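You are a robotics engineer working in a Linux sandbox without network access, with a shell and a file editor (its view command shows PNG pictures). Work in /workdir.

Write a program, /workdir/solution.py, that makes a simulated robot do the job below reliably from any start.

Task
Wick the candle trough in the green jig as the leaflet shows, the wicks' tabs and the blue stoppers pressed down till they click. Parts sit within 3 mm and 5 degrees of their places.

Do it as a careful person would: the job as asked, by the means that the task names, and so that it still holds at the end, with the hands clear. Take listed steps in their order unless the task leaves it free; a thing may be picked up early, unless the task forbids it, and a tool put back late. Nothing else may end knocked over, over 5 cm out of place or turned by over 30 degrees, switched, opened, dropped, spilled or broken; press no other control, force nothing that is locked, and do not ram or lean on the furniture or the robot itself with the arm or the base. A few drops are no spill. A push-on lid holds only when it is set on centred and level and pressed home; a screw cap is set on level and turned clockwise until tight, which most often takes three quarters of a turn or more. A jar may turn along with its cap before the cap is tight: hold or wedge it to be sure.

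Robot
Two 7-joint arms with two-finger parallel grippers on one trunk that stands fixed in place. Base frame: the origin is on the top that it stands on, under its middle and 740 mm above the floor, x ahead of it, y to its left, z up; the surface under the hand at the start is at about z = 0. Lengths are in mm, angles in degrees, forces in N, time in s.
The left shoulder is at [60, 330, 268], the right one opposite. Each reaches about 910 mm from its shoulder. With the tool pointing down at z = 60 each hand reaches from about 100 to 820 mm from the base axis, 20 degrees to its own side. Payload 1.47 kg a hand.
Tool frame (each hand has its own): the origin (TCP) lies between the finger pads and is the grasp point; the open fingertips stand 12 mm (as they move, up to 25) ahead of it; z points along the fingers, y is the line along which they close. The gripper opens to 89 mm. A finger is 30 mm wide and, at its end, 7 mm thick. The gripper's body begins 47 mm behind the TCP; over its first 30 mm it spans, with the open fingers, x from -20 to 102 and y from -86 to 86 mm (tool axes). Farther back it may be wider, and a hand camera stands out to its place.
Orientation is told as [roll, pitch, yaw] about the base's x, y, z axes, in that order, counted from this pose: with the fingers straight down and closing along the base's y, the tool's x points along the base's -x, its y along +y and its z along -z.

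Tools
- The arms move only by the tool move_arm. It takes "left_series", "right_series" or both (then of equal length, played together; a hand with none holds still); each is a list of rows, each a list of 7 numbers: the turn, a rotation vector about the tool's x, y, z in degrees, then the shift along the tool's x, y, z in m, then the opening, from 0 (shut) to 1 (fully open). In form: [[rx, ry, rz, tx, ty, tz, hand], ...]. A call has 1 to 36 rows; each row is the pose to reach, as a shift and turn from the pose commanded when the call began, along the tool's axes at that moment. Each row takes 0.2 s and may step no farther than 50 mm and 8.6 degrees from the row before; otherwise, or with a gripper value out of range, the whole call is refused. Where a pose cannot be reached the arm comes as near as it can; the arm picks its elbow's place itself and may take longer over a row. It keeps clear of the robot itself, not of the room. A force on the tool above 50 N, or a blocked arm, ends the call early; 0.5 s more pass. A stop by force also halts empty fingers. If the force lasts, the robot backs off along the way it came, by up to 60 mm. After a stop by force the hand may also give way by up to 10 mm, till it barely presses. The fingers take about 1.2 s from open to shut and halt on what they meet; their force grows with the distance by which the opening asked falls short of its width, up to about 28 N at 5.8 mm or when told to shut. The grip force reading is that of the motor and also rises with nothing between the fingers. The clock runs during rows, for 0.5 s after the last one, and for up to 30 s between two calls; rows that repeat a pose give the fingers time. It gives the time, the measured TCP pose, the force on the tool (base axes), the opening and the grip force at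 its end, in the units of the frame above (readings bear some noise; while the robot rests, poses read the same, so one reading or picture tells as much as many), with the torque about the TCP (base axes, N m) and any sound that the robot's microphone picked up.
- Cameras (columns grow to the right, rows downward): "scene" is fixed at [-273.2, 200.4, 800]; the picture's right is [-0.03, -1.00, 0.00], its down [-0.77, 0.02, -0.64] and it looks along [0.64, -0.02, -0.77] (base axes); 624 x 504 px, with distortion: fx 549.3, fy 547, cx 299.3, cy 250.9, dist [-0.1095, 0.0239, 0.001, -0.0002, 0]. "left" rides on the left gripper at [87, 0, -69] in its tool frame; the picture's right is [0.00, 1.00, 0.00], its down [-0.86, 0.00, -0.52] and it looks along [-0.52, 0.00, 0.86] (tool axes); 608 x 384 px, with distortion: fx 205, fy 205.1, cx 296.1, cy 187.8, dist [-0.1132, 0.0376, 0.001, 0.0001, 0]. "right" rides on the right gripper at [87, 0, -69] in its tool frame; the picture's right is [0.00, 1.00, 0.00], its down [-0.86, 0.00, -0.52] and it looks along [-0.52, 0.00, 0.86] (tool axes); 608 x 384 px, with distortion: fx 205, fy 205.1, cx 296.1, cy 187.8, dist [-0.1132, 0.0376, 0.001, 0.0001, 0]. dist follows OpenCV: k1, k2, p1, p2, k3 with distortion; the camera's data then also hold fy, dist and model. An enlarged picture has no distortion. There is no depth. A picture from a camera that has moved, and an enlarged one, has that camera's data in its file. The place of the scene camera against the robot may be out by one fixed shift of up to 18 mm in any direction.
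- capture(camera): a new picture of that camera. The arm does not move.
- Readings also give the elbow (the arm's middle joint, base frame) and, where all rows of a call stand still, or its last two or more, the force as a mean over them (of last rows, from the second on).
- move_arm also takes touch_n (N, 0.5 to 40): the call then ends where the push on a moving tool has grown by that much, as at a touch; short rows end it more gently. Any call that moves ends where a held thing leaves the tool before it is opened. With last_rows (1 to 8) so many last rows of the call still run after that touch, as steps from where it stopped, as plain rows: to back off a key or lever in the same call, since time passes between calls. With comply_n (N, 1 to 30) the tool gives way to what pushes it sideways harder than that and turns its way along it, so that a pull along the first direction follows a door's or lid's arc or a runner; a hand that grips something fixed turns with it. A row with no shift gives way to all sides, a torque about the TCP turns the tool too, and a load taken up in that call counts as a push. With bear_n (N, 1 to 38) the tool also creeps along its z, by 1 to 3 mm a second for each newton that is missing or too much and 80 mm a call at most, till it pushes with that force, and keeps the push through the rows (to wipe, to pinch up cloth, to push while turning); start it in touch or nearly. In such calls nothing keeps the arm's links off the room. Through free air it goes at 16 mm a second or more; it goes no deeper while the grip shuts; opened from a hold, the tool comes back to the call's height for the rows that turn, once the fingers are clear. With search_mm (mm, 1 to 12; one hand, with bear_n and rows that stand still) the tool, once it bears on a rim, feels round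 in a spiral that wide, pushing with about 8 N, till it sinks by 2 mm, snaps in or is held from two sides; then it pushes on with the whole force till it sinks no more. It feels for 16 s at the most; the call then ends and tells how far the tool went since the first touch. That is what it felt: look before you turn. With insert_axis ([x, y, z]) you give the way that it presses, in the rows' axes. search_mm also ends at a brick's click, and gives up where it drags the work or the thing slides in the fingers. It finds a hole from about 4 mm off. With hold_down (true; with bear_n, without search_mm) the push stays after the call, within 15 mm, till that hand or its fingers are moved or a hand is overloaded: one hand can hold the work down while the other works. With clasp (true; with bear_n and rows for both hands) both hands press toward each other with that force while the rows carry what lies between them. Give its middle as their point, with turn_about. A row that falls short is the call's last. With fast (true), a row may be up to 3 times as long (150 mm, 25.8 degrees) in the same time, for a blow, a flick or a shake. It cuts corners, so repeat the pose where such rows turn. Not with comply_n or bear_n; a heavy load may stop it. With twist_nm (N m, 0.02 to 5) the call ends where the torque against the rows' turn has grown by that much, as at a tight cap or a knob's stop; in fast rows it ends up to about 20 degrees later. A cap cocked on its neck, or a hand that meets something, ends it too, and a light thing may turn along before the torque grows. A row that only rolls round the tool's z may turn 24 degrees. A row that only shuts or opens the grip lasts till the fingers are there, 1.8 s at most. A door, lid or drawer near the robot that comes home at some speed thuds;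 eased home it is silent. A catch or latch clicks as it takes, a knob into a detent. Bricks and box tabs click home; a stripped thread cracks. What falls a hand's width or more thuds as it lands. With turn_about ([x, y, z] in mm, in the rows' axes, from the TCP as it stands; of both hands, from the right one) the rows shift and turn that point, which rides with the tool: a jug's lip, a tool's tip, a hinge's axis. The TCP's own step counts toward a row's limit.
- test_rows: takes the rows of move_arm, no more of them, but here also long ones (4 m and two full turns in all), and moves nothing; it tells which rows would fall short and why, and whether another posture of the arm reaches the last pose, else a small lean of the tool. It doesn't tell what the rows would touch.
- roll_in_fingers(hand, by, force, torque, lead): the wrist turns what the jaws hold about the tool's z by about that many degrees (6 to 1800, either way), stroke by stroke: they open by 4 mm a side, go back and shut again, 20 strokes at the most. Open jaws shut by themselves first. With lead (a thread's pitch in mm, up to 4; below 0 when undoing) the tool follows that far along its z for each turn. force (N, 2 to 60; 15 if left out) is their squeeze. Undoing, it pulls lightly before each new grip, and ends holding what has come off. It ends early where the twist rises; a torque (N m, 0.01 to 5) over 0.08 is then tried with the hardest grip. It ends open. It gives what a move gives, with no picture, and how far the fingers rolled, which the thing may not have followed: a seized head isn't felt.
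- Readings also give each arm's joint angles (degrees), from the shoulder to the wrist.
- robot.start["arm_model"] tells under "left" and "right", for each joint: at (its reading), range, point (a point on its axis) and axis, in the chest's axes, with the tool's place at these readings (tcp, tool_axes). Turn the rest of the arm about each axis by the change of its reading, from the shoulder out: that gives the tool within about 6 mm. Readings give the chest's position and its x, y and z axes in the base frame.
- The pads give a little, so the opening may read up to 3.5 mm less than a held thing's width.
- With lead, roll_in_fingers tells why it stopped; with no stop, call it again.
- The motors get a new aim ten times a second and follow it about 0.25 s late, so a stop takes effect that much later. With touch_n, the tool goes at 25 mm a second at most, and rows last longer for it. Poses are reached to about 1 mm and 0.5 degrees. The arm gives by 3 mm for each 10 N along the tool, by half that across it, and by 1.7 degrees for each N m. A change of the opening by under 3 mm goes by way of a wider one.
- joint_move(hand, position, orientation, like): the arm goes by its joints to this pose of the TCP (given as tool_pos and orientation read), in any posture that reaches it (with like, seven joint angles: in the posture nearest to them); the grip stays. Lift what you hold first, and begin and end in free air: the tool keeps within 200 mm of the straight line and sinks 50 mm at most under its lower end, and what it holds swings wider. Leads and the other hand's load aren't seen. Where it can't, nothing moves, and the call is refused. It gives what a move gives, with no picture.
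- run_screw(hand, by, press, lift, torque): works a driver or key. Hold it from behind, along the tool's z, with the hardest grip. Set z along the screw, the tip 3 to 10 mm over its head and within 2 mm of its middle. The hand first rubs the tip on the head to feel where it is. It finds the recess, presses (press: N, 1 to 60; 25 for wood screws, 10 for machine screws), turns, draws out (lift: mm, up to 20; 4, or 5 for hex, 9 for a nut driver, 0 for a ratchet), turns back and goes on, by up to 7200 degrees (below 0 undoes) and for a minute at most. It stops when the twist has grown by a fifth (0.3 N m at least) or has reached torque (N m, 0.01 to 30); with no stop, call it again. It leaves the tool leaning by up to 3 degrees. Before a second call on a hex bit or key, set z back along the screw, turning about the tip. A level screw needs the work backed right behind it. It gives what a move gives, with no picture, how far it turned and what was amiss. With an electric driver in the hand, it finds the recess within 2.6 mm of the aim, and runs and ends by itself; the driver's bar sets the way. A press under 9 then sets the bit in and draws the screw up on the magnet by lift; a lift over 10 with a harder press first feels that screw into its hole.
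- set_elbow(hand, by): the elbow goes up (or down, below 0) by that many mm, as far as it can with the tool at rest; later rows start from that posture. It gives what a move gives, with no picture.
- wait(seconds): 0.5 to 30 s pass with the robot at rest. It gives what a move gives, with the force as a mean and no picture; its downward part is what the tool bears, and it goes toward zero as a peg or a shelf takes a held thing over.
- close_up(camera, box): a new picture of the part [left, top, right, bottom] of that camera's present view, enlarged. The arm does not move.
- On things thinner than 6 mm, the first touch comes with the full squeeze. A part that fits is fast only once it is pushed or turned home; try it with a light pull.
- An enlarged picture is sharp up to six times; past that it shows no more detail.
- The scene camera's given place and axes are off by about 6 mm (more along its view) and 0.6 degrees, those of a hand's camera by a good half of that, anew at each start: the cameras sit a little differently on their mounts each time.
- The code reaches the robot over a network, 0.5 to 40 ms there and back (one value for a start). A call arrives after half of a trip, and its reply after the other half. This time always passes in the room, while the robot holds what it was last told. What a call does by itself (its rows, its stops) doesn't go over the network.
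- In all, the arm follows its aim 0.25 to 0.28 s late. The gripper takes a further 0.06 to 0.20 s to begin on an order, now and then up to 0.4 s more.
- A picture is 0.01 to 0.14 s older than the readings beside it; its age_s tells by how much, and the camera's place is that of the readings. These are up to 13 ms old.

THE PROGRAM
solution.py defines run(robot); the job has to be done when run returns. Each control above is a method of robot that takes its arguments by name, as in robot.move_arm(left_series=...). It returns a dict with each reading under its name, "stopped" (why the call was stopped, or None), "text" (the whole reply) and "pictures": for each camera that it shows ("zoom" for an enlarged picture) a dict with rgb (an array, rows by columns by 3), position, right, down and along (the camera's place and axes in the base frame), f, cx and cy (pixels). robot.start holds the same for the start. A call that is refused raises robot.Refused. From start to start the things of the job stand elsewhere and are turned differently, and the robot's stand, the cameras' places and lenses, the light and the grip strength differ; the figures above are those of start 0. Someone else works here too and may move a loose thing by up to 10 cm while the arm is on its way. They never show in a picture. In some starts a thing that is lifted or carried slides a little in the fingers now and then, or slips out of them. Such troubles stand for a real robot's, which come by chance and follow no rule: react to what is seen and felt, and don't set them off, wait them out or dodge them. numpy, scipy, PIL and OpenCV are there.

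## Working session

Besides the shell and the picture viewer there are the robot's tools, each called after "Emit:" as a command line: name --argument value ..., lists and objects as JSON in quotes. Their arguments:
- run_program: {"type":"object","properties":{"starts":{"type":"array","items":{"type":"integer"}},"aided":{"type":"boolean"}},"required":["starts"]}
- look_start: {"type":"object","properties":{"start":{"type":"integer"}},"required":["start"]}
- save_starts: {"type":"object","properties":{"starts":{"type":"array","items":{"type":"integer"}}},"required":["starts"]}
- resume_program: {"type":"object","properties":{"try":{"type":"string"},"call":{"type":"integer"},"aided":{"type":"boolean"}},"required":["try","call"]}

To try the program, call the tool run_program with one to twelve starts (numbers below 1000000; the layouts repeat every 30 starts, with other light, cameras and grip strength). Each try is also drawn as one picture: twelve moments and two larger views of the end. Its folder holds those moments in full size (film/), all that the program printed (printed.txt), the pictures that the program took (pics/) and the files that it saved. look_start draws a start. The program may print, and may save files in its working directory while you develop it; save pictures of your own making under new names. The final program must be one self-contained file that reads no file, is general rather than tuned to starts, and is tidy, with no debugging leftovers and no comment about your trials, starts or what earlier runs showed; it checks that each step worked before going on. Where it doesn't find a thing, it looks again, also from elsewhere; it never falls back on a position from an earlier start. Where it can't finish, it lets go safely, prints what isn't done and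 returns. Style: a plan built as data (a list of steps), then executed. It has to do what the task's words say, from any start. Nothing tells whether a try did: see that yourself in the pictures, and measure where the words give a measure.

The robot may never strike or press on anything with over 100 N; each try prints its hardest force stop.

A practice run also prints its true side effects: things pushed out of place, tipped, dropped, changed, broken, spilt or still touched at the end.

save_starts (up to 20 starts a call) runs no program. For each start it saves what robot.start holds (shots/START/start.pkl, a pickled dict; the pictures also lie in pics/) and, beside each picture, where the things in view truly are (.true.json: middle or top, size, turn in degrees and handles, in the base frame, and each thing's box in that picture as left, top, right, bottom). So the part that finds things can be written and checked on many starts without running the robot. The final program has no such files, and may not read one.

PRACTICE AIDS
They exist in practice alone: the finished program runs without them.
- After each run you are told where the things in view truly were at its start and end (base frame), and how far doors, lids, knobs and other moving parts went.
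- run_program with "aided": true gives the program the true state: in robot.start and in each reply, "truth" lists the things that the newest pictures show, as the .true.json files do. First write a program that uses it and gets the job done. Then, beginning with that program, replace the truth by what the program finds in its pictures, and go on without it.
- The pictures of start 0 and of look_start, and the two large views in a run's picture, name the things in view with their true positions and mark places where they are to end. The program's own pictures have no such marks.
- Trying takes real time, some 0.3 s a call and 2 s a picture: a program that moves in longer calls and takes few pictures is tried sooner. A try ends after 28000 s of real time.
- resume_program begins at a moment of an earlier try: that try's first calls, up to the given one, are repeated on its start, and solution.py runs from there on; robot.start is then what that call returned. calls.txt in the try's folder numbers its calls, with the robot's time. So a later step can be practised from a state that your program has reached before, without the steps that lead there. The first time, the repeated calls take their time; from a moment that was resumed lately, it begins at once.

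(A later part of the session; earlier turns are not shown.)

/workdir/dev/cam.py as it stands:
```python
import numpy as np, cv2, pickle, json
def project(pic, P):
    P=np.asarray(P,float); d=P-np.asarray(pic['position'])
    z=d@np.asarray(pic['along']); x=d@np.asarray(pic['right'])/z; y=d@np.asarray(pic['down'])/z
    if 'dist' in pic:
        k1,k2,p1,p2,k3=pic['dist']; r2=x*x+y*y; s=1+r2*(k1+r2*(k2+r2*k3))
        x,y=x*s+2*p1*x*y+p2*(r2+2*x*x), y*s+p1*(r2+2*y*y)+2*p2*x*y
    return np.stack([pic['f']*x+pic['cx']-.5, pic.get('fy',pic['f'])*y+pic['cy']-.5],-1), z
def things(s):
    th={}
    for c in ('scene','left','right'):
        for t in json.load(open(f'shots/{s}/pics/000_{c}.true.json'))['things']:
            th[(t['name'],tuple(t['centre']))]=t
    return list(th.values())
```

```bash
cd /workdir && cat parts/p7_cell.py parts/p8_skills.py dev/debug.py build.sh
```

```text
# ---------------------------------------------------------------- the things and where they are

# width: between the fingers; opening: to take it; release: to let it go; floor: height of the fingertips over its foot;
# turns: in how many steps it may be turned; balls: x, y, z, radius that fill it.
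Kind = namedtuple("Kind", "width opening release floor turns balls")
KINDS = {
    "trough": Kind(56, 84, 70, 22, 2, [(x, 0, 23, 34) for x in (-66, -33, 0, 33, 66)]),
    "wick": Kind(2.5, 24, 16, 66, 12, [(0, 0, 4, 10), (0, 0, 25, 4), (0, 0, 45, 4)]),
    "bar": Kind(22, 46, 29, -2, 2, [(x, 0, 4, 12) for x in np.linspace(-105, 105, 13)]),
    "stopper": Kind(15, 34, 24, 2, 12, [(0, 0, 4, 10)]),
}


class Thing:
    """state is "loose", "held", "lost" or "seated"."""

    def __init__(self, name, place, holder=None):
        self.name, self.place, self.holder, self.state = name, place, holder, "loose"
        self.kind, self.shape, self.in_hand = KINDS.get(name), SHAPES[name], None

    def bodies(self):
        return bodies(self.name, self.place)

    def solids(self):
        parts = self.shape[0][1] + self.shape[0][2]
        return [solid(self.place @ pose((part.min(0) + part.max(0)) / 2), np.ptp(part, axis=0) / 2) for part in parts]

    def surroundings(self, margin):
        """The corners of a box round it."""
        points = np.vstack(self.shape[0][1] + self.shape[0][2])
        return moved(self.place, box(*zip(points.min(0) - (margin, margin, 0), points.max(0) + (margin, margin, 0))))


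class Cell:
    """The robot's hands and what is known of the bench."""

    def __init__(self, robot):
        self.robot, self.things, self.walls, self.active = robot, [], [], None
        self.hands = [Hand(self, side) for side in ("left", "right")]

    def all(self, name, *states):
        return [thing for thing in self.things if thing.name == name and (not states or thing.state in states)]

    def one(self, name):
        return self.all(name)[0]

    def space(self, hand, alone=False):
        """The obstacles for a hand; the other arm is among them unless alone."""
        face = self.one("leaflet").place @ pose((0, -96, 0), (55, 0, 0))
        large = [*self.walls, solid(face @ flat(0, 162, -75), (215, 162, 75), 8)]
        if not alone:
            other = self.hands[hand is self.hands[0]]
            centres, radii = other.chain.balls(other.joints, hand_balls(other.width))
            large += [solid(pose(centre), (0, 0, 0), radius + 5) for centre, radius in zip(centres[0], radii)
                      if radius > 15]
        small = [solid(flat(z=-500), (3000, 3000, 500))]
        small += [part for thing in self.things if thing.state in ("loose", "seated") and thing.name != "leaflet"
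                  for part in thing.solids()]
        return Space(large, small)

    def hiding(self, *names):
        """The parts of those things that may hide another."""
        return [part for name in names for thing in self.all(name, "loose", "seated") for part in thing.bodies()]

    def survey(self):
        """Raises both hands, tips their cameras towards the robot and finds everything roughly."""
        views = []
        for change in (flat(z=-60), flat(z=-246) @ pose(turn=(0, 45, 0)) @ flat(z=246)):
            shares = np.linspace(0, 1, 9)[1:]
            pivot = flat(z=-246) if norm(turn_of(change)) else np.eye(4)
            swing = inv(pivot) @ change @ pivot
            steps = [pivot @ pose(k * swing[:3, 3], k * turn_of(swing)) @ inv(pivot) for k in shares]
            rows = [[*turn_of(step).tolist(), *(step[:3, 3] / 1000).tolist(), 1.0] for step in steps]
            self.hands[0].call(self.robot.move_arm, left_series=rows, right_series=rows)
            views += [hand.look() for hand in self.hands]
        for hand in self.hands:
            hand.aim = hand.tool
            hand.eye.tune(np.vstack([view.rgb for view in views if view.eye is hand.eye]))
        for view in views:
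            view.classify()
        self.map_bench(Survey(views))
        survey = Survey(views, self.hiding("leaflet"))
        for name in ("jig", "trough", "bar"):
            place = survey.find(PATTERNS[name], self.bench_top(20))[0][1]
            self.things.append(Thing(name, raised(place, 12 if name == "bar" else 0)))
        places = [place for _, place in survey.find(PATTERNS["holder"], self.bench_top(20), 2)]
        blue = survey.votes("blue", 22)
        places.sort(key=lambda place: blue[within(place, (65, 20))].sum())
        for name, height, place in zip(("wick", "stopper"), (6, 14), places):
            holder = Thing(name + " holder", place)
            self.things += [holder] + [Thing(name, place @ flat(x, 0, height), holder) for x in SLOTS]

    def map_bench(self, survey):
        """Finds the bench top, the walls that stand at its sides, and the leaflet."""
        self.bench, self.half = survey.bench()
        grey, seen = survey.votes("grey", 0), survey.votes(None, 0)
        for turn, (ahead, across) in zip((0, 90, 180, 270), (self.half, self.half[::-1]) * 2):
            edge = self.bench @ flat(yaw=turn) @ flat(ahead)
            strip = within(edge @ flat(110), (80, across))
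            if grey[strip].sum() >= 0.5 * seen[strip].sum():
                self.walls.append(solid(edge @ flat(500), (500, 3000, 3000)))
        place = survey.find(PATTERNS["leaflet"], self.bench_top(70), turns=360)[0][1]
        self.things.append(Thing("leaflet", place))

    def bench_top(self, margin):
        return within(self.bench, self.half - margin)

    def in_sight(self, hand, tools, point):
        """Whether the hand's camera, at these tool poses, would see a point past the mast and the leaflet."""
        cameras = (np.array(tools) @ hand.mount)[:, None, :3, 3]
        rays = point + np.linspace(0.05, 1, 20)[:, None] * (cameras - point)
        return distance(STAND + self.space(hand, True).large, rays).min(1) > 6

    def use(self, hand):
        """Makes a hand the working one: the other steps aside, and its camera is calibrated on the jig."""
        if self.active is not hand:
            self.park(self.hands[hand is self.hands[0]])
            self.active = hand
        if not hand.eye.calibrated:
            self.calibrate(hand)

    def park(self, hand):
        """Draws an arm up and away from the work."""
        chain, balls = hand.chain, hand.balls()
        postures = np.array([[turn, lean, 0, bend, 0, 90, hand.joints[6]] for turn in range(-150, 151, 15)
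                             for lean, bend in ((-25, 110), (-10, 80), (-30, 70), (-15, 45))], float)
        work = np.array([thing.place[:3, 3] + z * UP for thing in self.things if thing.kind for z in (200, 450)]
                        + [self.one("jig").place[:3, 3] + z * UP for z in (200, 450)])
        away = norm(chain.balls(postures, balls)[0][:, 13:, None] - work, axis=3).min((1, 2))
        free = chain.clearance(postures, balls, self.space(hand))
        score = np.minimum(away, 420) + 4 * np.minimum(free, 50) - 0.15 * abs(postures - hand.joints).sum(1)
        for index in np.argsort(-score)[:6]:
            try:
                if free[index] > 15:
                    return hand.travel(postures[index])
            except Trouble:
                continue

    def lookouts(self, hand, point, away, yaws, tilts=(0, 20)):
        """Tool poses from which the hand's camera sees a point from that far away, clear of the fingers."""
        seen = hand.mount[:3, 3] + away * np.array([-0.26, 0, 0.966])
        tools = [flat(*point, yaw) @ pose(turn=(0, tilt, 0)) @ FINGERS_DOWN @ pose(-seen)
                 for yaw in yaws for tilt in tilts]
        return [[tool] for tool, free in zip(tools, self.in_sight(hand, tools, point)) if free]

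    def visit(self, hand, point, away, yaws, tilts=(0, 20)):
        """Brings the camera to the best lookout; false if there is none."""
        tracks = self.lookouts(hand, point, away, yaws, tilts)
        try:
            return bool(tracks) and hand.reach(tracks) >= 0
        except Slipped:
            raise
        except Trouble:
            return False

    def calibrate(self, hand):
        """Views the jig from all round, which tells both where it is and how the camera sits."""
        jig, views = self.one("jig"), []
        hand.grip(FULL_OPENING)
        yaws = np.arange(0, 360, 60) + yaw_of(jig.place)
        tracks = np.array([self.lookouts(hand, jig.place[:3, 3] + 300 * UP, 0, [yaw], (0,)) or [[hand.tool]]
                           for yaw in yaws])[:, 0]
        rolls = hand.chain.postures(tracks, hand.balls(), Space([], []), hand.joints)[1][:, 0, 6]
        order = np.argsort(rolls * (1 if hand.joints[6] < 0 else -1))
        for count, yaw in enumerate(yaws[order]):
            tilts = (15, 25) if count % 2 else (0, -10)
            point, near = jig.place[:3, 3] + 20 * UP, yaw + np.array([0, -20, 20])
            if self.visit(hand, point, 260, near, tilts) or self.visit(hand, point, 330, near, (0, 20, 40)):
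                views.append(hand.look(jig.surroundings(10)))
        hiding = self.hiding("trough", "bar", "leaflet")
        place, match = fit(jig.shape, jig.place, views, reach=16, hiding=hiding, calibrate=True) if views else (0, 0)
        if len(views) < 3 or match < 0.5:
            hand.eye.fix = np.eye(4)
            raise Trouble(f"the {hand.side} camera can't make out the jig")
        jig.place, hand.eye.calibrated = place, True


# ---------------------------------------------------------------- taking and setting

TILTS = (0, -15, 15, -30, 30)
LIFT = 115.0  # a part is taken from this far above and lifted as far
CLEAR = 128.0  # the height of a part's foot at which it passes over the wicks
IN_HAND = (5, 0.7, 5, 0.5, 6, 0.5)  # how a part may slide between the flat pads, about the tool's axes


def grasp(kind, yaw, tilt):
    """The tool's pose on a part, in the part's frame; a tilted finger takes it nearer to its lower corner."""
    side = 1 if tilt >= 0 else -1
    corner = flat(side * 15 * (1 - min(abs(tilt), 45) / 45) ** 1.5, 0, kind.floor)
    return flat(yaw=yaw) @ corner @ pose(turn=(0, tilt, 0)) @ FINGERS_DOWN @ flat(side * 15, 0, -fingertip(kind.width))


def spins(kind):
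    return np.linspace(0, 360, kind.turns, endpoint=False)


def track(tool, height):
    return [raised(tool, height), raised(tool, height / 2), tool]


def set_tracks(thing, seat, in_hand):
    """The tool's tracks down to each of the ways in which a part can sit in its seat."""
    return [track(seat @ flat(yaw=yaw) @ inv(in_hand), CLEAR - seat[2, 3]) for yaw in spins(thing.kind)]


def pick_tracks(cell, hand, thing, tilt):
    """The tool's tracks down to a part, and an added cost for those from which the camera would not see it."""
    tracks = [track(thing.place @ grasp(thing.kind, yaw, tilt), LIFT) for yaw in spins(thing.kind)]
    return tracks, np.where(cell.in_sight(hand, [poses[0] for poses in tracks], thing.place[:3, 3] + 8 * UP), 0, 60)


def choose(cell, thing, seat, barred):
    """The hand and the tilt that suit both taking a part and seating it."""
    kind, best = thing.kind, (np.inf, None, None)
    for tilt, hand in itertools.product(TILTS, cell.hands):
        cost = 1.2 * abs(tilt) + 12 * (hand is not cell.active) + 12 * (not hand.eye.calibrated)
        cost += barred.get((hand.side, tilt), 0)
        if cost < best[0]:
            space, (tracks, extra) = cell.space(hand, alone=True), pick_tracks(cell, hand, thing, tilt)
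            cost += (hand.chain.postures(np.array(tracks), hand_balls(kind.opening), space, None)[0] + extra).min()
        if cost < best[0]:
            tracks = set_tracks(thing, seat, inv(grasp(kind, 0, tilt)))
            cost += hand.chain.postures(np.array(tracks), hand_balls(kind.release), space, None)[0].min()
        if cost < best[0]:
            best = cost, hand, tilt
    if best[1] is None:
        raise Trouble(f"no hand can take the {thing.name} and seat it")
    return best[1:]


def measure(cell, hand, thing, reach):
    """Looks at a loose part from where the hand is and updates its place; false if it is not there."""
    holder = thing.holder
    view = hand.look(np.vstack([each.surroundings(reach) for each in (thing, holder) if each]))
    if holder:
        place, match = fit(holder.shape, holder.place, [view], reach=reach, hiding=cell.hiding(thing.name))
        if match < 0.5:
            return False
        for each in cell.things:
            if each.holder is holder and each.state == "loose":
                each.place = place @ inv(holder.place) @ each.place
        holder.place, reach = place, 2.5
    place, match = fit(thing.shape, thing.place, [view], (1, 1, 0, 0, 0, 0) if holder else FLAT, reach)
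    if match > 0.45 and not (holder and thing.name == "wick"):
        thing.place = place
    return match > 0.45


def pick(cell, hand, thing, tilt):
    """Takes a loose part and lifts it."""
    kind = thing.kind
    hand.grip(kind.opening)
    tracks, extra = pick_tracks(cell, hand, thing, tilt)
    hold = inv(thing.place) @ tracks[hand.reach(tracks, extra)][-1]
    if not measure(cell, hand, thing, 16):
        raise Trouble(f"the {thing.name} is not where it was")
    hand.glide(raised(thing.place @ hold, LIFT if apart(raised(thing.place @ hold, LIFT), hand.aim) > 8 else 60))
    if hand.glide(thing.place @ hold, touch=5):
        raise Trouble(f"the fingers met something on the way to the {thing.name}")
    thing.in_hand = inv(hand.tool) @ thing.place
    thing.in_hand[1, 3] = 0
    hand.grip(0)
    if abs(hand.width - kind.width + 0.5) > 1.2 + kind.width / 10:
        raise Trouble(f"the fingers did not close on the {thing.name}")
    hand.load, thing.state = thing, "held"
    hand.glide(raised(hand.aim, LIFT))
    check_hold(hand)


def check_hold(hand):
    """Looks how the part lies in the fingers now."""
    thing = hand.load
    thing.place = hand.tool @ thing.in_hand
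    view = hand.look(thing.surroundings(6))
    place, match = fit(thing.shape, thing.place, [view], IN_HAND, 8, pivot=hand.tool)
    if match > 0.45:
        thing.in_hand = inv(hand.tool) @ place


def seat_part(cell, hand, step, seat):
    """Carries the held part over its seat, lowers it and presses it home."""
    thing = hand.load
    tracks = set_tracks(thing, seat, thing.in_hand)
    seat = seat @ flat(yaw=spins(thing.kind)[hand.reach(tracks, balls=hand_balls(thing.kind.release))])
    check_hold(hand)
    hand.heard = ""
    for height in step.gates:
        if hand.glide(raised(seat, height + 3 - seat[2, 3]) @ inv(thing.in_hand), touch=4):
            raise Trouble("met something")
        check_hold(hand)
        hand.glide(raised(seat, height + 2 - seat[2, 3]) @ inv(thing.in_hand))
        if hand.glide(raised(seat, max(height - 6 - seat[2, 3], 2)) @ inv(thing.in_hand), 1, touch=4):
            print("touch at gate")
    hand.glide(raised(seat, -8) @ inv(thing.in_hand), 1, touch=step.force)
    print("gap", (hand.tool @ thing.in_hand)[2, 3] - seat[2, 3], hand.heard)
    check_hold(hand)
    hand.load, thing.place, thing.state = None, seat, "seated"
    hand.grip(thing.kind.release)
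    hand.glide(raised(hand.aim, CLEAR - seat[2, 3]))


def inspect(cell, hand):
    jig, views = cell.one("jig"), []
    for turn in (45, 135):
        if cell.visit(hand, jig.place[:3, 3] + 60 * UP, 230, yaw_of(jig.place) + turn + np.array([0, 180, 20, 200, -20, 160])):
            views.append(hand.look(moved(jig.place, box((-120, 120), (-30, 30), (12, 110)))))
    trough = cell.one("trough")
    trough.place, match = fit(trough.shape, trough.place, views, reach=4, hiding=[moved(jig.place, p) for p in POSTS] + cell.hiding("bar"))
    print("trough in jig", (inv(jig.place) @ trough.place)[:3, 3])
    for bar in cell.all("bar", "seated"):
        place, match = fit(bar.shape, bar.place, views, (3, 3, 3, 1, 1, 1), 4)
        print("bar in jig", (inv(jig.place) @ place)[:3, 3])
    for wick in cell.all("wick", "seated"):
        place, match = fit(wick.shape[1:], wick.place, views, (0, 0, 1, 3, 3, 0), 4, hiding=[moved(jig.place, box((-90, 90), (-28, 28), (12, 66)))] * 0)
        print("tip in jig", moved(inv(jig.place) @ place, (0, 0, WICK_LENGTH)))
    for thing in cell.all("stopper", "seated"):
        place, match = fit(thing.shape[:1], thing.place, views, (3, 3, 3, 0, 0, 0), 4)
        print("stopper in jig", (inv(jig.place) @ place)[:3, 3])


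Step = namedtuple("Step", "part base x z gates force")
PLAN = [
    Step("trough", "jig", 0, PLATE_TOP, (68, 22), 8),
    *(Step("wick", "trough", x, RING_FLOOR - PLATE_TOP, (21,), 12) for x in SEATS),
    Step("bar", "jig", 0, POCKET_FLOOR, (108, 68), 8),
    *(Step("stopper", "jig", x, BAR_TOP, (113, 71), 20) for x in SEATS),
]


def run(robot):
    cell = Cell(robot)
    cell.survey()
    for step in PLAN:
        thing = cell.all(step.part, "loose")[0]
        hand, tilt = choose(cell, thing, cell.one(step.base).place @ flat(step.x, 0, step.z), {})
        print("STEP", step.part, hand.side, tilt)
        cell.use(hand)
        pick(cell, hand, thing, tilt)
        seat_part(cell, hand, step, cell.one(step.base).place @ flat(step.x, 0, step.z))
        if step.x >= 0 and step is not PLAN[2] and step is not PLAN[6]:
            inspect(cell, hand)


# ======== development wrapper (not part of the solution)
import time as _time, pickle as _pickle, traceback as _tb, builtins as _b
np.set_printoptions(suppress=True, precision=2, linewidth=200)
_log = open('log.txt', 'w'); _T0 = _time.time(); _N = [0, 0]; _TRUTH = [[]]
def _say(*a):
    _b.print('%4.0f' % (_time.time() - _T0), *a, file=_log, flush=True)
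def print(*a):
    _b.print(*a); _say('##', *a)
def _show(T): return '%s y%.1f l%.1f' % (T[:3, 3], yaw_of(T), lean_of(T))
def _draw(view, shape, place, hiding=()):
    im = np.ascontiguousarray(np.clip(view.rgb, 0, 255).astype('u1')[:, :, ::-1])
    pts, nrm, found, st = find_edges(view, place, shape, np.maximum(view.hidden, view.cover(hiding)), 0.6, False)
    if len(pts):
        px = view.project(moved(place, pts))[0]; e = abs(((px - found) * nrm).sum(1))
        for a, s, x in zip(px, st, e): cv2.circle(im, tuple((a * 16).astype(int).tolist()), 10, (0, 255, 0) if s > .2 and x < 1.5 else (0, 0, 255), -1, 16, 4)
    return im
_fit = fit
def fit(shape, guess, views, play=FLAT, reach=12.0, hiding=(), pivot=None, calibrate=False):
    place, match = _fit(shape, guess, views, play, reach, hiding, pivot, calibrate)
    name = ([k for k, v in SHAPES.items() if v is shape or v[0] is shape[0] or v[-1] is shape[0]] or ['other'])[0]
    _N[1] += 1
    _pickle.dump(dict(name=name, shape=shape, guess=guess, views=[v.number for v in views], play=play, reach=reach, hiding=hiding, pivot=pivot, place=place, fix=[v.eye.fix for v in views]), open('f%03d.pkl' % _N[1], 'wb'))
    for k, v in enumerate(views[:6]): cv2.imwrite('f%03d_%d.jpg' % (_N[1], k), _draw(v, shape, place, hiding), [1, 88])
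    ref = inv(pivot @ FINGERS_DOWN) if pivot is not None and pivot[2, 2] < 0 else np.eye(4)
    _say('  fit%03d' % _N[1], name, 'q%.2f' % match, _show(ref @ place), 'd', (ref @ place - ref @ guess)[:3, 3], ('CAL %s %s' % (views[0].eye.fix[:3, 3], turn_of(views[0].eye.fix)) if calibrate else ''))
    return place, match
_vinit = View.__init__
def _view_init(self, picture, eye, robot_parts=()):
    _vinit(self, picture, eye, robot_parts)
    _N[0] += 1; self.number = _N[0]
    _pickle.dump((dict(picture, rgb=cv2.imencode('.png', picture['rgb'])[1]), eye.cast, eye.fix, [np.asarray(p, 'f4') for p in robot_parts[:14]]), open('v%03d.pkl' % _N[0], 'wb'))
View.__init__ = _view_init
class _Spy:
    def __init__(s, robot): s._r = robot; s.start = robot.start; s.Refused = robot.Refused; s.n = 0
    def __getattr__(s, name):
        def call(**kw):
            s.n += 1
            try: r = getattr(s._r, name)(**kw)
            except s.Refused as e:
                _say(s.n, name, 'REFUSED', e); raise
            if 'truth' in r: _TRUTH[0] = r['truth']
            if name in ('move_arm', 'joint_move'):
                h = kw.get('hand') or ('left' if 'left_series' in kw else 'right')
                extra = [l for l in r['text'].split('\n') if not l.startswith(('left_', 'right_', 'chest', 'time_s', 'left joints', 'right joints', 'stopped'))]
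                _say(s.n, name[:5], h[0], 't%.0f' % r['time_s'], r[h + '_tool_pos'], np.round(r[h + '_orientation']).astype(int), 'F', r[h + '_force'], 'w', r[h + '_gripper_width'],
                     ('q %s dq %.0f' % (np.round(r[h + '_joint angles']).astype(int), abs(np.array(kw['like']) - r[h + '_joint angles']).max()) if 'like' in kw else 'n%d' % len(kw[h + '_series'])),
                     'touch %s' % kw['touch_n'] if 'touch_n' in kw else '', 'STOP ' + r['stopped'][:40] if r['stopped'] else '', ' '.join(extra)[:150])
            elif name == 'test_rows' and 'fall short' in ' '.join(r): _say(s.n, name, r['text'][:300])
            return r
        return call
_run = run
def run(robot):
    try: _run(_Spy(robot))
    except Exception:
        print(_tb.format_exc()[-900:])
    print('real time %.0f' % (_time.time() - _T0))
#!/bin/bash
cd /workdir
if [ "$1" = final ]; then cat parts/p*.py > solution.py; else cat parts/p*.py dev/debug.py $1 > solution.py; fi
python -c "import ast;ast.parse(open('/workdir/solution.py').read())"; wc -l solution.py
```

```bash
cd /workdir && cat runs/012_start5/log.txt | cut -c1-220
```

```text
   1 1 move_ l t2 [348.1, 304.4, 406.1] [0 0 0] F [-0.6, -0.1, 0.0] w 88.5 n8   
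   5 6 move_ l t7 [175.0, 304.8, 478.0] [ 0 45  0] F [0.3, 0.4, 0.1] w 88.5 n8   
  19 ## STEP trough left -15
  22 11 move_ l t20 [175.0, 305.0, 478.4] [ 0 45  0] F [-0.2, -0.5, -0.1] w 88.5 n1   
  28 12 joint l t26 [136.2, 225.9, 426.1] [45 22 63] F [-0.2, 0.3, -0.2] w 88.5 q [ 28 -30  -5 118  18 138 -92] dq 0   
  30 13 joint l t28 [142.2, 189.9, 397.5] [ 29 -24 131] F [-0.2, -0.1, 0.3] w 88.5 q [  4 -39  13 123  24 130 -22] dq 1   
  30 14 joint l t30 [183.9, 164.6, 342.3] [ -18  -22 -133] F [0.1, 0.1, 0.0] w 88.5 q [-23 -48  33 128  29 122  48] dq 0   
  31 15 joint l t32 [318.1, 215.3, 202.3] [  0 -10 -36] F [-0.2, -0.5, -0.1] w 88.5 q [-42 -75  48 156  55  87 120] dq 2   
  34 18 joint l t36 [325.2, 209.4, 211.2] [   5  -16 -132] F [-0.8, -0.5, 0.3] w 88.5 q [-38 -45  41 147  42  83  30] dq 2   
  35 19 joint l t38 [349.6, 231.1, 191.6] [ 31   2 135] F [0.6, -0.5, 0.5] w 88.5 q [-37 -18  36 138  31  82 -62] dq 1   
  36 20 joint l t40 [414.2, 245.9, 176.0] [ 0 25 24] F [0.0, -0.4, -0.3] w 88.5 q [ -26    1   32  124   12   78 -155] dq 2   
  39 23 joint l t45 [364.1, 220.7, 218.4] [ 18  -1 133] F [-0.1, -0.6, 0.2] w 88.5 q [-34 -25  40 136  28  80 -56] dq 0   
  41 24 joint l t47 [332.8, 218.3, 202.3] [   0  -10 -116] F [-0.1, -0.5, 0.3] w 88.5 q [-40 -49  46 148  42  81  45] dq 3   
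  44 27 joint l t50 [276.9, 191.4, 121.1] [ -23   18 -124] F [0.3, 0.2, 0.2] w 88.5 q [-37 -49  77 146  28  77  70] dq 2   
  44 28 joint_move REFUSED it found no way there; nothing moved
  45 29 joint l t52 [305.1, 204.8, 127.0] [ -17   13 -120] F [-0.5, 1.6, -0.1] w 88.5 q [-40 -49  72 147  32  73  64] dq 2   
  45 30 joint l t53 [327.4, 206.0, 269.8] [  0   0 -96] F [-0.5, -0.3, -0.3] w 88.5 q [-41 -58  44 139  36  90  70] dq 2   
  48   fit001 jig q0.94 [326.83 203.35   0.  ] y44.8 l0.0 d [-1.17 -4.65  0.  ] CAL [-0.54 -0.77 -0.14] [-0.44 -0.12 -0.02]
  48 33 move_ l t56 [327.4, 206.2, 268.9] [  0   0 -96] F [-0.5, 0.0, -0.8] w 83.6 n1   
  50 34 joint l t58 [359.4, 234.0, 292.7] [  -3  -22 -124] F [-0.2, -0.9, 0.4] w 83.6 q [-40 -28  36 126  29  95  44] dq 2   
  50 35 joint l t59 [488.2, 305.7, 288.8] [   7  -20 -141] F [-0.6, 0.0, 0.5] w 83.6 q [-28   0  22 106  17  87  31] dq 3   
  51 36 joint l t60 [603.6, 387.3, 161.5] [   0  -15 -152] F [-0.2, 0.3, -0.5] w 83.6 q [-10  30   2  86   4  79  19] dq 0   
  53   fit002 trough q0.88 [605.36 388.     0.  ] y29.5 l0.0 d [1.36 0.   0.  ] 
  53 40 move_ l t63 [604.6, 387.3, 106.9] [   0  -15 -151] F [0.5, 0.1, -0.2] w 83.6 n6   
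  55 41 move_ l t66 [604.9, 387.5, 46.6] [   0  -15 -151] F [0.2, -0.2, -0.2] w 83.6 n7 touch 5  
  56 42 move_ l t69 [604.9, 387.4, 46.6] [   0  -15 -151] F [-0.6, 0.3, 0.2] w 56.0 n1   
  58 43 move_ l t71 [604.5, 387.5, 161.1] [   0  -15 -151] F [-0.8, -0.5, -2.9] w 56.0 n9   
  60   fit003 trough q0.60 [-14.66  -0.46 -46.55] y-180.0 l16.7 d [-2.16 -0.41 -1.75] 
  61 46 joint l t74 [470.2, 239.0, 268.0] [  13  -18 -152] F [0.0, -0.3, -2.9] w 56.0 q [-20  -5  20 116  22  79  24] dq 6   
  63 47 joint l t75 [326.2, 203.1, 176.0] [   0  -17 -135] F [0.1, -0.5, -2.6] w 56.0 q [-42 -39  50 146  41  80  28] dq 1   
  65   fit004 trough q0.64 [-13.42  -1.1  -44.85] y180.0 l15.2 d [2.05 0.44 2.49] 
  67 51 move_ l t80 [326.5, 201.4, 118.1] [   0  -15 -135] F [0.6, -0.6, -2.2] w 56.0 n7 touch 4  
  69   fit005 trough q0.65 [-13.35  -1.47 -45.15] y179.6 l15.3 d [ 0.06 -0.3  -0.08] 
  70 54 move_ l t82 [327.2, 201.7, 117.4] [   0  -15 -135] F [0.3, 0.1, -2.2] w 56.0 n2   
  71 55 move_ l t84 [327.0, 201.7, 109.6] [   0  -15 -135] F [-0.1, 0.0, -2.3] w 56.0 n8 touch 4  
  73 56 move_ l t86 [327.2, 201.9, 71.8] [   0  -15 -135] F [0.5, -0.1, -1.7] w 56.0 n6 touch 4  
  75   fit006 trough q0.60 [-13.23  -1.33 -44.89] y179.6 l15.2 d [-0.01  0.21  0.39] 
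  76 59 move_ l t89 [327.0, 201.9, 71.3] [   0  -15 -135] F [-0.2, -0.7, -2.6] w 56.0 n2   
  77 60 move_ l t91 [326.5, 201.9, 62.8] [   0  -15 -135] F [-0.3, 0.5, -1.9] w 56.0 n8 touch 4  
  79 61 move_ l t93 [326.7, 202.2, 58.9] [   0  -15 -135] F [-1.2, 0.7, 0.3] w 56.0 n13 touch 8 STOP stopped in row 9 (left hand): the force  
  79 ## gap 0.10521788839489687 
  81   fit007 trough q0.58 [-13.55  -1.19 -45.15] y179.6 l15.6 d [-0.36  0.21 -0.15] 
  82 64 move_ l t95 [326.9, 202.2, 59.0] [   0  -15 -135] F [0.6, -0.8, 0.0] w 70.8 n1   
  83 65 move_ l t98 [326.5, 202.3, 174.7] [   0  -15 -135] F [-0.2, -0.3, -0.6] w 70.8 n9   
  85 66 joint l t100 [336.3, 177.0, 212.1] [  0   0 -70] F [-0.1, 0.0, 0.2] w 70.8 q [-44 -63  56 143  47  86  95] dq 2   
  88 69 joint l t103 [334.5, 177.1, 201.2] [  -5   -6 -146] F [-0.2, -0.6, 0.6] w 70.8 q [-38 -43  55 140  35  80  29] dq 2   
  89 70 joint l t105 [339.0, 170.5, 183.6] [  9 -12 133] F [-0.6, 0.0, -0.4] w 70.4 q [-34 -26  55 137  24  76 -39] dq 3   
  91 71 joint l t108 [401.0, 229.7, 194.1] [ 0 20 20] F [1.1, -0.7, -0.5] w 70.8 q [ -20   -7   29  128   13   76 -157] dq 3   
  92   fit008 trough q0.93 [327.78 203.23  12.  ] y45.0 l0.0 d [ 0.95 -0.11  0.  ] 
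  92 ## trough in jig [ 0.59 -0.75 12.  ]
  93 ## STEP wick left -30
  94 74 move_ l t112 [400.9, 229.6, 194.1] [ 0 20 20] F [-0.7, 0.0, 0.1] w 23.9 n1   
 103 75 joint l t118 [335.6, 256.1, 128.2] [ 5 28 10] F [0.2, -0.6, -0.3] w 23.9 q [ -18   -5   29  138    7   74 -165] dq 1   
 104 76 joint l t120 [194.3, 61.8, 108.9] [24  7 33] F [-0.9, 0.7, -0.1] w 23.9 q [ -4  -4  62 139  11  68 -98] dq 1   
 106 77 joint l t122 [204.0, -51.2, 215.0] [  0 -30 116] F [0.0, 0.7, -0.1] w 23.9 q [ 31  18  42 101  -6  96  12] dq 0   
 108   fit009 wick holder q0.99 [229.26 -12.39   0.  ] y56.3 l0.0 d [ 1.26 -0.39  0.  ] 
 108   fit010 wick q0.72 [203.78 -48.81   6.  ] y56.3 l0.0 d [-0.51  1.01  0.  ] 
 110 81 move_ l t126 [205.4, -51.7, 161.3] [  0 -30 116] F [-0.3, -0.1, 1.0] w 23.9 n6   
 112 82 move_ l t129 [204.7, -52.3, 100.4] [  0 -30 116] F [-0.7, -0.4, -0.7] w 23.9 n7 touch 5  
 114 83 move_ l t130 [204.8, -52.2, 100.3] [  0 -30 117] F [-0.5, 0.1, -0.1] w 2.3 n1   
 117 84 move_ l t133 [204.6, -51.7, 216.2] [  0 -30 117] F [-0.2, -0.7, 0.3] w 2.3 n9   
 119   fit011 wick q0.93 [-44.26   0.76 -85.31] y-62.9 l28.6 d [ 0.69  0.49 -2.37] 
 125 87 joint l t138 [188.6, 17.9, 184.7] [-10 -32 138] F [-0.5, 0.1, 0.6] w 2.3 q [ 18   8  49 118  -1  90  24] dq 0   
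 125 88 joint_move REFUSED it found no way there; nothing moved
 130 89 joint l t141 [194.6, 181.5, 153.7] [-15 -43 166] F [-0.1, -0.7, -0.6] w 2.3 q [-18 -12  59 140  11  92  12] dq 2   
 131 90 joint l t142 [242.6, 177.9, 189.9] [  -8  -34 -156] F [0.2, -0.2, -0.2] w 2.3 q [-32 -29  49 142  30  95  20] dq 3   
 132 91 joint l t143 [291.6, 165.7, 224.7] [   0  -28 -165] F [-0.2, -0.1, -0.4] w 2.3 q [-36 -28  50 133  30  95  15] dq 3   
 134   fit012 wick q0.76 [-44.26  -0.13 -84.92] y-63.0 l28.5 d [ 0.11 -1.    0.1 ] 
 138 95 move_ l t149 [290.7, 165.2, 119.6] [   0  -29 -165] F [-0.2, -0.7, -0.1] w 2.3 n8 touch 4  
 141   fit013 wick q0.95 [-44.61  -0.34 -83.54] y-62.7 l27.4 d [-0.31 -0.09  1.59] 
 142 98 move_ l t152 [288.3, 164.1, 118.1] [   0  -27 -165] F [0.7, 0.4, -1.0] w 2.3 n3   
 144 99 move_ l t153 [288.3, 164.4, 113.3] [   0  -27 -165] F [-0.1, 0.1, 0.6] w 2.3 n5 touch 4  
 147 100 move_ l t155 [288.7, 164.1, 111.0] [   0  -28 -165] F [-0.6, -1.0, -0.1] w 2.3 n11 touch 12 STOP stopped in row 9 (left hand): the force  heard: snap
 147 ## gap -0.6959354640628419 heard: snap
 149   fit014 wick q0.94 [-43.06  -0.41 -82.14] y-62.6 l26.5 d [ 1.48 -0.09  1.43] 
 150 103 move_ l t158 [288.6, 164.1, 110.9] [   0  -28 -165] F [0.6, -0.5, -1.3] w 15.7 n1   
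 152 104 move_ l t160 [288.4, 164.4, 222.2] [   0  -28 -165] F [-0.2, 1.0, -0.1] w 15.7 n9   
 153 ## STEP wick left -15
 154 105 move_ l t162 [288.5, 164.3, 222.1] [   0  -28 -165] F [-0.3, 0.1, -0.1] w 23.8 n1   
 156 106 joint l t164 [183.1, 207.9, 168.6] [ -16  -52 -160] F [0.0, -1.3, 0.4] w 23.8 q [-22 -13  42 145  20  98  20] dq 2   
 157 107 joint l t165 [140.0, 122.5, 177.0] [  9 -51 150] F [0.7, -0.1, -0.5] w 23.8 q [ -8  -9  52 138  24  98   6] dq 0   
 157 108 joint l t166 [229.8, -12.8, 214.6] [  0 -15 116] F [-0.4, -0.6, 0.1] w 23.8 q [ 28  -4  34 121   2  78  -2] dq 0   
 159   fit015 wick holder q0.98 [229.24 -12.26   0.  ] y56.2 l0.0 d [-0.02  0.13  0.  ] 
 160   fit016 wick q0.78 [228.56 -11.21   6.  ] y56.2 l0.0 d [-0.68  1.05  0.  ] 
 161 112 move_ l t169 [229.2, -12.3, 159.2] [  0 -15 116] F [1.0, 0.2, 0.1] w 23.8 n6   
 163 113 move_ l t173 [228.8, -12.2, 99.1] [  0 -15 116] F [0.8, -0.3, -0.4] w 23.8 n7 touch 5  
 164 114 move_ l t174 [228.8, -12.2, 99.0] [  0 -15 116] F [-0.1, -1.1, 0.1] w 2.4 n1   
 165 115 move_ l t176 [229.2, -12.4, 214.9] [  0 -15 116] F [-0.2, 0.0, 0.6] w 2.4 n9   
 168   fit017 wick q0.87 [-23.74   0.98 -91.97] y-61.0 l13.3 d [ 1.14  1.03 -2.47] 
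 175 118 joint l t182 [142.5, 67.1, 194.8] [ -2 -40 147] F [0.4, 0.0, -0.8] w 2.4 q [  9  -7  49 130  18  94  17] dq 1   
 176 119 joint l t183 [58.1, 107.1, 216.0] [ -36  -59 -162] F [-0.3, -0.2, 0.5] w 2.4 q [-13 -10  66 138  34 110  36] dq 1   
 177 120 joint l t185 [321.4, 222.2, 191.3] [ -12  -21 -105] F [1.3, -0.3, -0.5] w 2.4 q [-40 -32  42 144  36  84  56] dq 3   
 178 121 joint l t186 [326.6, 201.9, 222.4] [   0  -13 -104] F [0.3, 0.3, -0.1] w 2.4 q [-41 -53  44 147  46  86  56] dq 3   
 180   fit018 wick q0.92 [-25.04  -0.73 -89.48] y-60.9 l14.1 d [-1.2  -1.84  2.47] 
 184 125 move_ l t192 [327.9, 200.4, 116.6] [   0  -14 -105] F [-0.7, 0.4, -0.4] w 2.4 n9 touch 4  
 186   fit019 wick q0.94 [-24.89  -0.51 -89.39] y-60.8 l13.1 d [0.08 0.19 0.2 ] 
 187 128 move_ l t195 [327.9, 199.9, 116.3] [   0  -13 -105] F [-0.8, -0.8, -0.3] w 2.4 n3   
 189 129 move_ l t196 [327.1, 199.6, 112.1] [   0  -13 -105] F [-0.1, -0.2, 0.2] w 2.4 n5 touch 4  
 192 130 move_ l t198 [327.7, 199.4, 109.6] [   0  -13 -105] F [-0.9, -0.4, 1.0] w 2.4 n10 touch 12 STOP stopped in row 8 (left hand): the force  heard: snap
 192 ## gap -0.11956766861214874 heard: snap
 194   fit020 wick q0.81 [-24.83  -0.8  -89.54] y-60.7 l12.9 d [-0.07 -0.39 -0.11] 
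 195 133 move_ l t201 [327.7, 199.4, 109.6] [   0  -13 -105] F [0.3, 0.2, 0.0] w 16.1 n1   
 197 134 move_ l t203 [327.7, 199.9, 220.4] [   0  -13 -105] F [0.1, 0.5, -1.2] w 16.1 n9   
 198 ## STEP wick left -30
 199 135 move_ l t205 [327.6, 199.9, 220.2] [   0  -13 -105] F [-0.6, 1.2, -0.2] w 24.2 n1   
 202 136 joint l t208 [179.2, 159.5, 183.9] [  11  -63 -159] F [-0.1, 0.0, -0.7] w 24.2 q [-36 -19  43 152  42 103  12] dq 3   
 202 137 joint l t209 [159.1, 183.3, 186.8] [ 11 -54 156] F [-0.5, 0.4, -0.4] w 24.2 q [-13 -13  42 142  21 103   0] dq 2   
 203 138 joint_move REFUSED it found no way there; nothing moved
 204 139 joint l t210 [187.1, 153.7, 182.1] [ 14 -42 112] F [-0.8, 0.2, 0.8] w 24.2 q [ 12  -8  38 135   5  96 -16] dq 1   
 205 140 joint l t212 [199.0, 71.4, 189.3] [ 11 -34  70] F [0.4, -0.9, 1.1] w 24.2 q [ 36  -4  35 128 -10  89 -33] dq 1   
 206 141 joint l t213 [252.9, 23.1, 215.4] [  0 -30  56] F [-0.4, 0.6, 0.2] w 24.2 q [ 37  -7  34 126 -20  79 -46] dq 3   
 208   fit021 wick holder q1.00 [228.87 -11.36   0.  ] y56.2 l0.0 d [-0.37  0.89  0.  ] 
 208   fit022 wick q0.87 [254.21  27.29   6.  ] y56.2 l0.0 d [0.3  1.27 0.  ] 
 209 145 move_ l t216 [252.3, 24.0, 160.6] [  0 -30  56] F [-0.2, -0.2, 0.7] w 24.2 n6   
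 210 146 move_ l t219 [252.8, 24.3, 101.2] [  0 -30  56] F [-0.6, -0.4, -0.1] w 24.2 n7 touch 5  
 211 147 move_ l t220 [252.9, 24.3, 101.1] [  0 -30  56] F [0.3, 0.2, 0.1] w 2.2 n1   
 214 148 move_ l t223 [252.7, 24.4, 216.4] [  0 -30  56] F [0.2, 0.4, 0.8] w 2.2 n9   
 216   fit023 wick q1.00 [-46.52   0.99 -81.5 ] y0.1 l29.6 d [-1.31  0.82  1.4 ] 
 221 151 joint l t227 [217.6, 167.9, 175.7] [ 22 -47  63] F [-0.3, 0.5, -1.1] w 2.2 q [ 33  -4  32 136 -16  95 -38] dq 1   
 222 152 joint l t229 [254.5, 222.8, 148.3] [ 23 -38 132] F [0.3, -0.4, 0.2] w 2.2 q [ -5  -4  27 138   7  89 -21] dq 0   
 223 153 joint l t230 [367.0, 242.7, 222.0] [  0 -29 165] F [0.3, -0.2, -0.1] w 2.2 q [-18  -4  34 121   2  92  -1] dq 1   
 225   fit024 wick q0.00 [-47.77   0.   -80.57] y0.0 l29.8 d [0. 0. 0.] 
 231 157 move_ l t236 [365.9, 241.9, 118.4] [  0 -30 165] F [0.0, -0.3, 0.3] w 2.2 n8 touch 4  
 233   fit025 wick q0.50 [-45.    -0.03 -84.12] y0.1 l27.5 d [ 1.54 -1.05 -2.39] 
 235 160 move_ l t238 [365.5, 242.1, 118.6] [  0 -28 165] F [0.1, -0.9, 1.1] w 2.2 n4   
 236 161 move_ l t240 [365.2, 242.0, 115.3] [  0 -28 165] F [1.0, 0.1, -0.5] w 2.2 n4 touch 4  
 240 162 move_ l t242 [365.3, 242.0, 112.1] [  0 -28 165] F [0.1, 0.1, 0.8] w 2.2 n10 touch 12 STOP stopped in row 8 (left hand): the force  heard: snap
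 240 ## gap -0.2975633886931348 heard: snap
 242   fit026 wick q0.37 [-41.32   0.16 -77.08] y0.1 l28.1 d [3.32 0.12 7.34] 
 244 165 move_ l t244 [365.0, 242.3, 112.1] [  0 -27 165] F [0.3, 0.1, -0.4] w 16.1 n1   
 246 166 move_ l t247 [364.5, 241.4, 222.9] [  0 -27 165] F [0.6, 1.3, 0.2] w 16.1 n9   
 248 167 joint l t248 [354.2, 215.5, 223.8] [  -5  -20 -119] F [0.1, -0.1, -0.1] w 16.1 q [-40 -30  42 137  33  84  47] dq 3   
 249 168 joint l t250 [336.3, 177.6, 212.6] [  0   0 -70] F [-0.4, 0.2, 0.3] w 16.1 q [-42 -59  55 143  45  84  98] dq 2   
 254 171 joint l t254 [363.9, 190.5, 191.4] [ 17 -15 174] F [0.8, -0.6, 0.4] w 16.1 q [-42 -23  50 137  35  78 -14] dq 4   
 255 172 joint l t256 [379.1, 205.8, 206.6] [19 10 99] F [0.0, 0.5, -0.5] w 16.1 q [-30 -15  38 132  24  78 -86] dq 2   
 256 173 joint l t259 [400.1, 229.8, 194.1] [ 0 20 20] F [0.1, 0.1, -1.0] w 16.1 q [ -15   -7   25  128   13   76 -157] dq 1   
 258   fit027 trough q0.92 [326.9  203.19  12.  ] y45.0 l0.0 d [-0.88 -0.04  0.  ] 
 258 ## trough in jig [-0.06 -0.15 12.  ]
 258   fit028 wick q0.66 [289.6  165.05  16.91] y135.0 l1.9 d [ 0.    0.   -0.09] 
 258 ## tip in jig [-55.25   1.41 107.36]
 258   fit029 wick q0.71 [327.78 203.23  16.97] y-165.0 l1.4 d [-0.    0.   -0.03] 
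 258 ## tip in jig [ -0.64   1.1  107.44]
 259   fit030 wick q0.94 [365.97 241.42  17.06] y165.0 l1.1 d [ 0.   -0.    0.06] 
 259 ## tip in jig [ 54.41   1.22 107.55]
 259 ## STEP bar left -30
 261 176 move_ l t262 [400.2, 229.7, 194.3] [ 0 20 20] F [0.0, -0.6, 0.1] w 46.1 n1   
 263 177 joint l t265 [396.5, 345.9, 174.7] [ 25   0 122] F [0.4, 0.3, 0.4] w 46.1 q [-26  -3  17 128  10  78 -72] dq 4   
 264 178 joint l t267 [353.5, 449.6, 154.3] [   0  -30 -136] F [0.1, 0.2, -0.2] w 46.1 q [-35   0   7 129   8  80  13] dq 6   
 266   fit031 bar q1.00 [353.9  448.55  12.  ] y43.7 l0.0 d [1.9  0.55 0.  ] 
 268 182 move_ l t270 [355.2, 450.3, 98.7] [   0  -30 -136] F [-1.0, 0.2, 0.2] w 46.1 n6   
 270 183 move_ l t273 [354.9, 450.1, 39.2] [   0  -30 -136] F [-0.7, -0.8, -0.2] w 46.1 n7 touch 5  
 272 184 move_ l t275 [354.9, 450.1, 39.1] [   0  -30 -136] F [0.7, 0.6, 0.1] w 21.9 n1   
 275 185 move_ l t277 [355.6, 449.9, 154.4] [   0  -30 -136] F [0.7, -0.1, -0.8] w 21.9 n9   
 278   fit032 bar q0.86 [-13.94  -0.96 -22.03] y179.9 l30.3 d [-2.03 -0.96  2.27] 
 279 ## Traceback (most recent call last):
  File "solution.py", line 1157, in run
    try: _run(_Spy(robot))
         ~~~~^^^^^^^^^^^^^
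  File "solution.py", line 1100, in run
    seat_part(cell, hand, step, cell.one(step.base).place @ flat(step.x, 0, step.z))
    ~~~~~~~~~^^^^^^^^^^^^^^^^^^^^^^^^^^^^^^^^^^^^^^^^^^^^^^^^^^^^^^^^^^^^^^^^^^^^^^^
  File "solution.py", line 1045, in seat_part
    seat = seat @ flat(yaw=spins(thing.kind)[hand.reach(tracks, balls=hand_balls(thing.kind.release))])
                                             ~~~~~~~~~~^^^^^^^^^^^^^^^^^^^^^^^^^^^^^^^^^^^^^^^^^^^^^^
  File "solution.py", line 732, in reach
    raise Trouble(reason)
<run_path>.Trouble: the left hand can't get there

 279 ## real time 279
```

```bash
cd /workdir && ls runs/012_start5 | head -50; ls runs/012_start5 | wc -l; ls runs; cat dev/lib.py dev/data.py mont.py
```

```text
calls.txt
f001.pkl
f001_0.jpg
f001_1.jpg
f001_2.jpg
f001_3.jpg
f002.pkl
f002_0.jpg
f003.pkl
f003_0.jpg
f004.pkl
f004_0.jpg
f005.pkl
f005_0.jpg
f006.pkl
f006_0.jpg
f007.pkl
f007_0.jpg
f008.pkl
f008_0.jpg
f008_1.jpg
f009.pkl
f009_0.jpg
f010.pkl
f010_0.jpg
f011.pkl
f011_0.jpg
f012.pkl
f012_0.jpg
f013.pkl
f013_0.jpg
f014.pkl
f014_0.jpg
f015.pkl
f015_0.jpg
f016.pkl
f016_0.jpg
f017.pkl
f017_0.jpg
f018.pkl
f018_0.jpg
f019.pkl
f019_0.jpg
f020.pkl
f020_0.jpg
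f021.pkl
f021_0.jpg
f022.pkl
f022_0.jpg
f023.pkl
116
002_start0
003_start0
004_start0
005_start5
006_start5
007_start5
008_start3
009_start3
010_start0
011_start1
011_start11
011_start13
011_start14
011_start16
011_start17
011_start18
011_start3
011_start7
012_start5
import sys,time,pickle,glob,os
exec(''.join(open(f).read() for f in sorted(glob.glob('/workdir/parts/p[1-5]*.py'))))
np.set_printoptions(suppress=True,precision=2,linewidth=170)
def load(f,eye,opening=89):
    p=pickle.load(open(f,'rb')); T=np.eye(4); T[:3,3],T[:3,:3]=p['tool']; return View(p,eye,T,opening)
def draw(view,shape,place,hiding=(),k=1.5):
    im=cv2.resize(np.clip(view.rgb,0,255).astype('u1')[:,:,::-1],None,fx=k,fy=k,interpolation=cv2.INTER_CUBIC)
    pts,nrm,found,st=find_edges(view,place,shape,view.cover([*fingers(view),*hiding]),0.6,False)
    if len(pts):
        px=view.project(moved(place,pts))[0]; e=abs(((px-found)*nrm).sum(1))
        for a,s,x in zip(px,st,e): cv2.circle(im,tuple((((a+.5)*k-.5)*16).astype(int)),14,(0,255,0) if s>.2 and x<1.5 else (0,0,255),-1,16,4)
    return im
def tile(ims,cols,name='a'):
    h=max(i.shape[0] for i in ims); w=max(i.shape[1] for i in ims)
    ims=[np.pad(i,((0,h-i.shape[0]),(0,w-i.shape[1]),(0,0))) for i in ims]; ims+=[ims[0]*0]*(-len(ims)%cols)
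    cv2.imwrite('/workdir/v/%s.png'%name,np.vstack([np.hstack(ims[i:i+cols]) for i in range(0,len(ims),cols)]))
def show(T): return '%s yaw %.2f lean %.2f'%(T[:3,3],yaw_of(T),lean_of(T))
import sys; sys.path.insert(0,'/workdir/dev')
from cam import *
import glob,os
def survey(s):
    """start dict, list of pics (with cam), truth list"""
    f=glob.glob('/workdir/runs/01[012]_start%d/survey.pkl'%s)
    d=pickle.load(open(f[0],'rb')); st=d['start']
    pics=[dict(p,cam=c,tag='start',read=st) for c,p in st['pictures'].items()]+d['pics']
    th={}
    for r in [st]+[p['read'] for p in d['pics']]:
        for t in r.get('truth',[]): th[(t['name'],tuple(t['centre']))]=t
    return st,pics,list(th.values())
SS=[0,1,3,7,11,13,14,16,17,18]
def place(t,P):
    a=np.radians(t['yaw']); R=np.array([[np.cos(a),-np.sin(a),0],[np.sin(a),np.cos(a),0],[0,0,1]])
    return np.asarray(P,float)@R.T+[t['centre'][0],t['centre'][1],0]
import sys
from PIL import Image
def mont(files, out, cols=2, scale=1.0):
    ims=[Image.open(f).convert('RGB') for f in files]
    ims=[i.resize((int(i.width*scale),int(i.height*scale)),Image.LANCZOS) for i in ims]
    w=max(i.width for i in ims); h=max(i.height for i in ims)
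    rows=(len(ims)+cols-1)//cols
    M=Image.new('RGB',(w*cols,h*rows))
    for k,i in enumerate(ims): M.paste(i,((k%cols)*w,(k//cols)*h))
    M.save(out)
if __name__=='__main__':
    mont(sys.argv[4:], sys.argv[1], int(sys.argv[2]), float(sys.argv[3]))
```

```bash
cd /workdir && R=runs/012_start5; python mont.py v/a.png 3 0.75 $R/f002_0.jpg $R/f003_0.jpg $R/f006_0.jpg $R/f010_0.jpg $R/f011_0.jpg $R/f013_0.jpg $R/f017_0.jpg $R/f019_0.jpg $R/f024_0.jpg $R/f025_0.jpg $R/f028_0.jpg $R/f032_0.jpg; ls $R | tail -70 | tr '\n' ' '
```

```text
f021_0.jpg f022.pkl f022_0.jpg f023.pkl f023_0.jpg f024.pkl f024_0.jpg f025.pkl f025_0.jpg f026.pkl f026_0.jpg f027.pkl f027_0.jpg f027_1.jpg f028.pkl f028_0.jpg f028_1.jpg f029.pkl f029_0.jpg f029_1.jpg f030.pkl f030_0.jpg f030_1.jpg f031.pkl f031_0.jpg f032.pkl f032_0.jpg film film.png log.txt pics printed.txt solution.py v001.pkl v002.pkl v003.pkl v004.pkl v005.pkl v006.pkl v007.pkl v008.pkl v009.pkl v010.pkl v011.pkl v012.pkl v013.pkl v014.pkl v015.pkl v016.pkl v017.pkl v018.pkl v019.pkl v020.pkl v021.pkl v022.pkl v023.pkl v024.pkl v025.pkl v026.pkl v027.pkl v028.pkl v029.pkl v030.pkl v031.pkl v032.pkl v033.pkl v034.pkl v035.pkl v036.pkl v037.pkl 
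```

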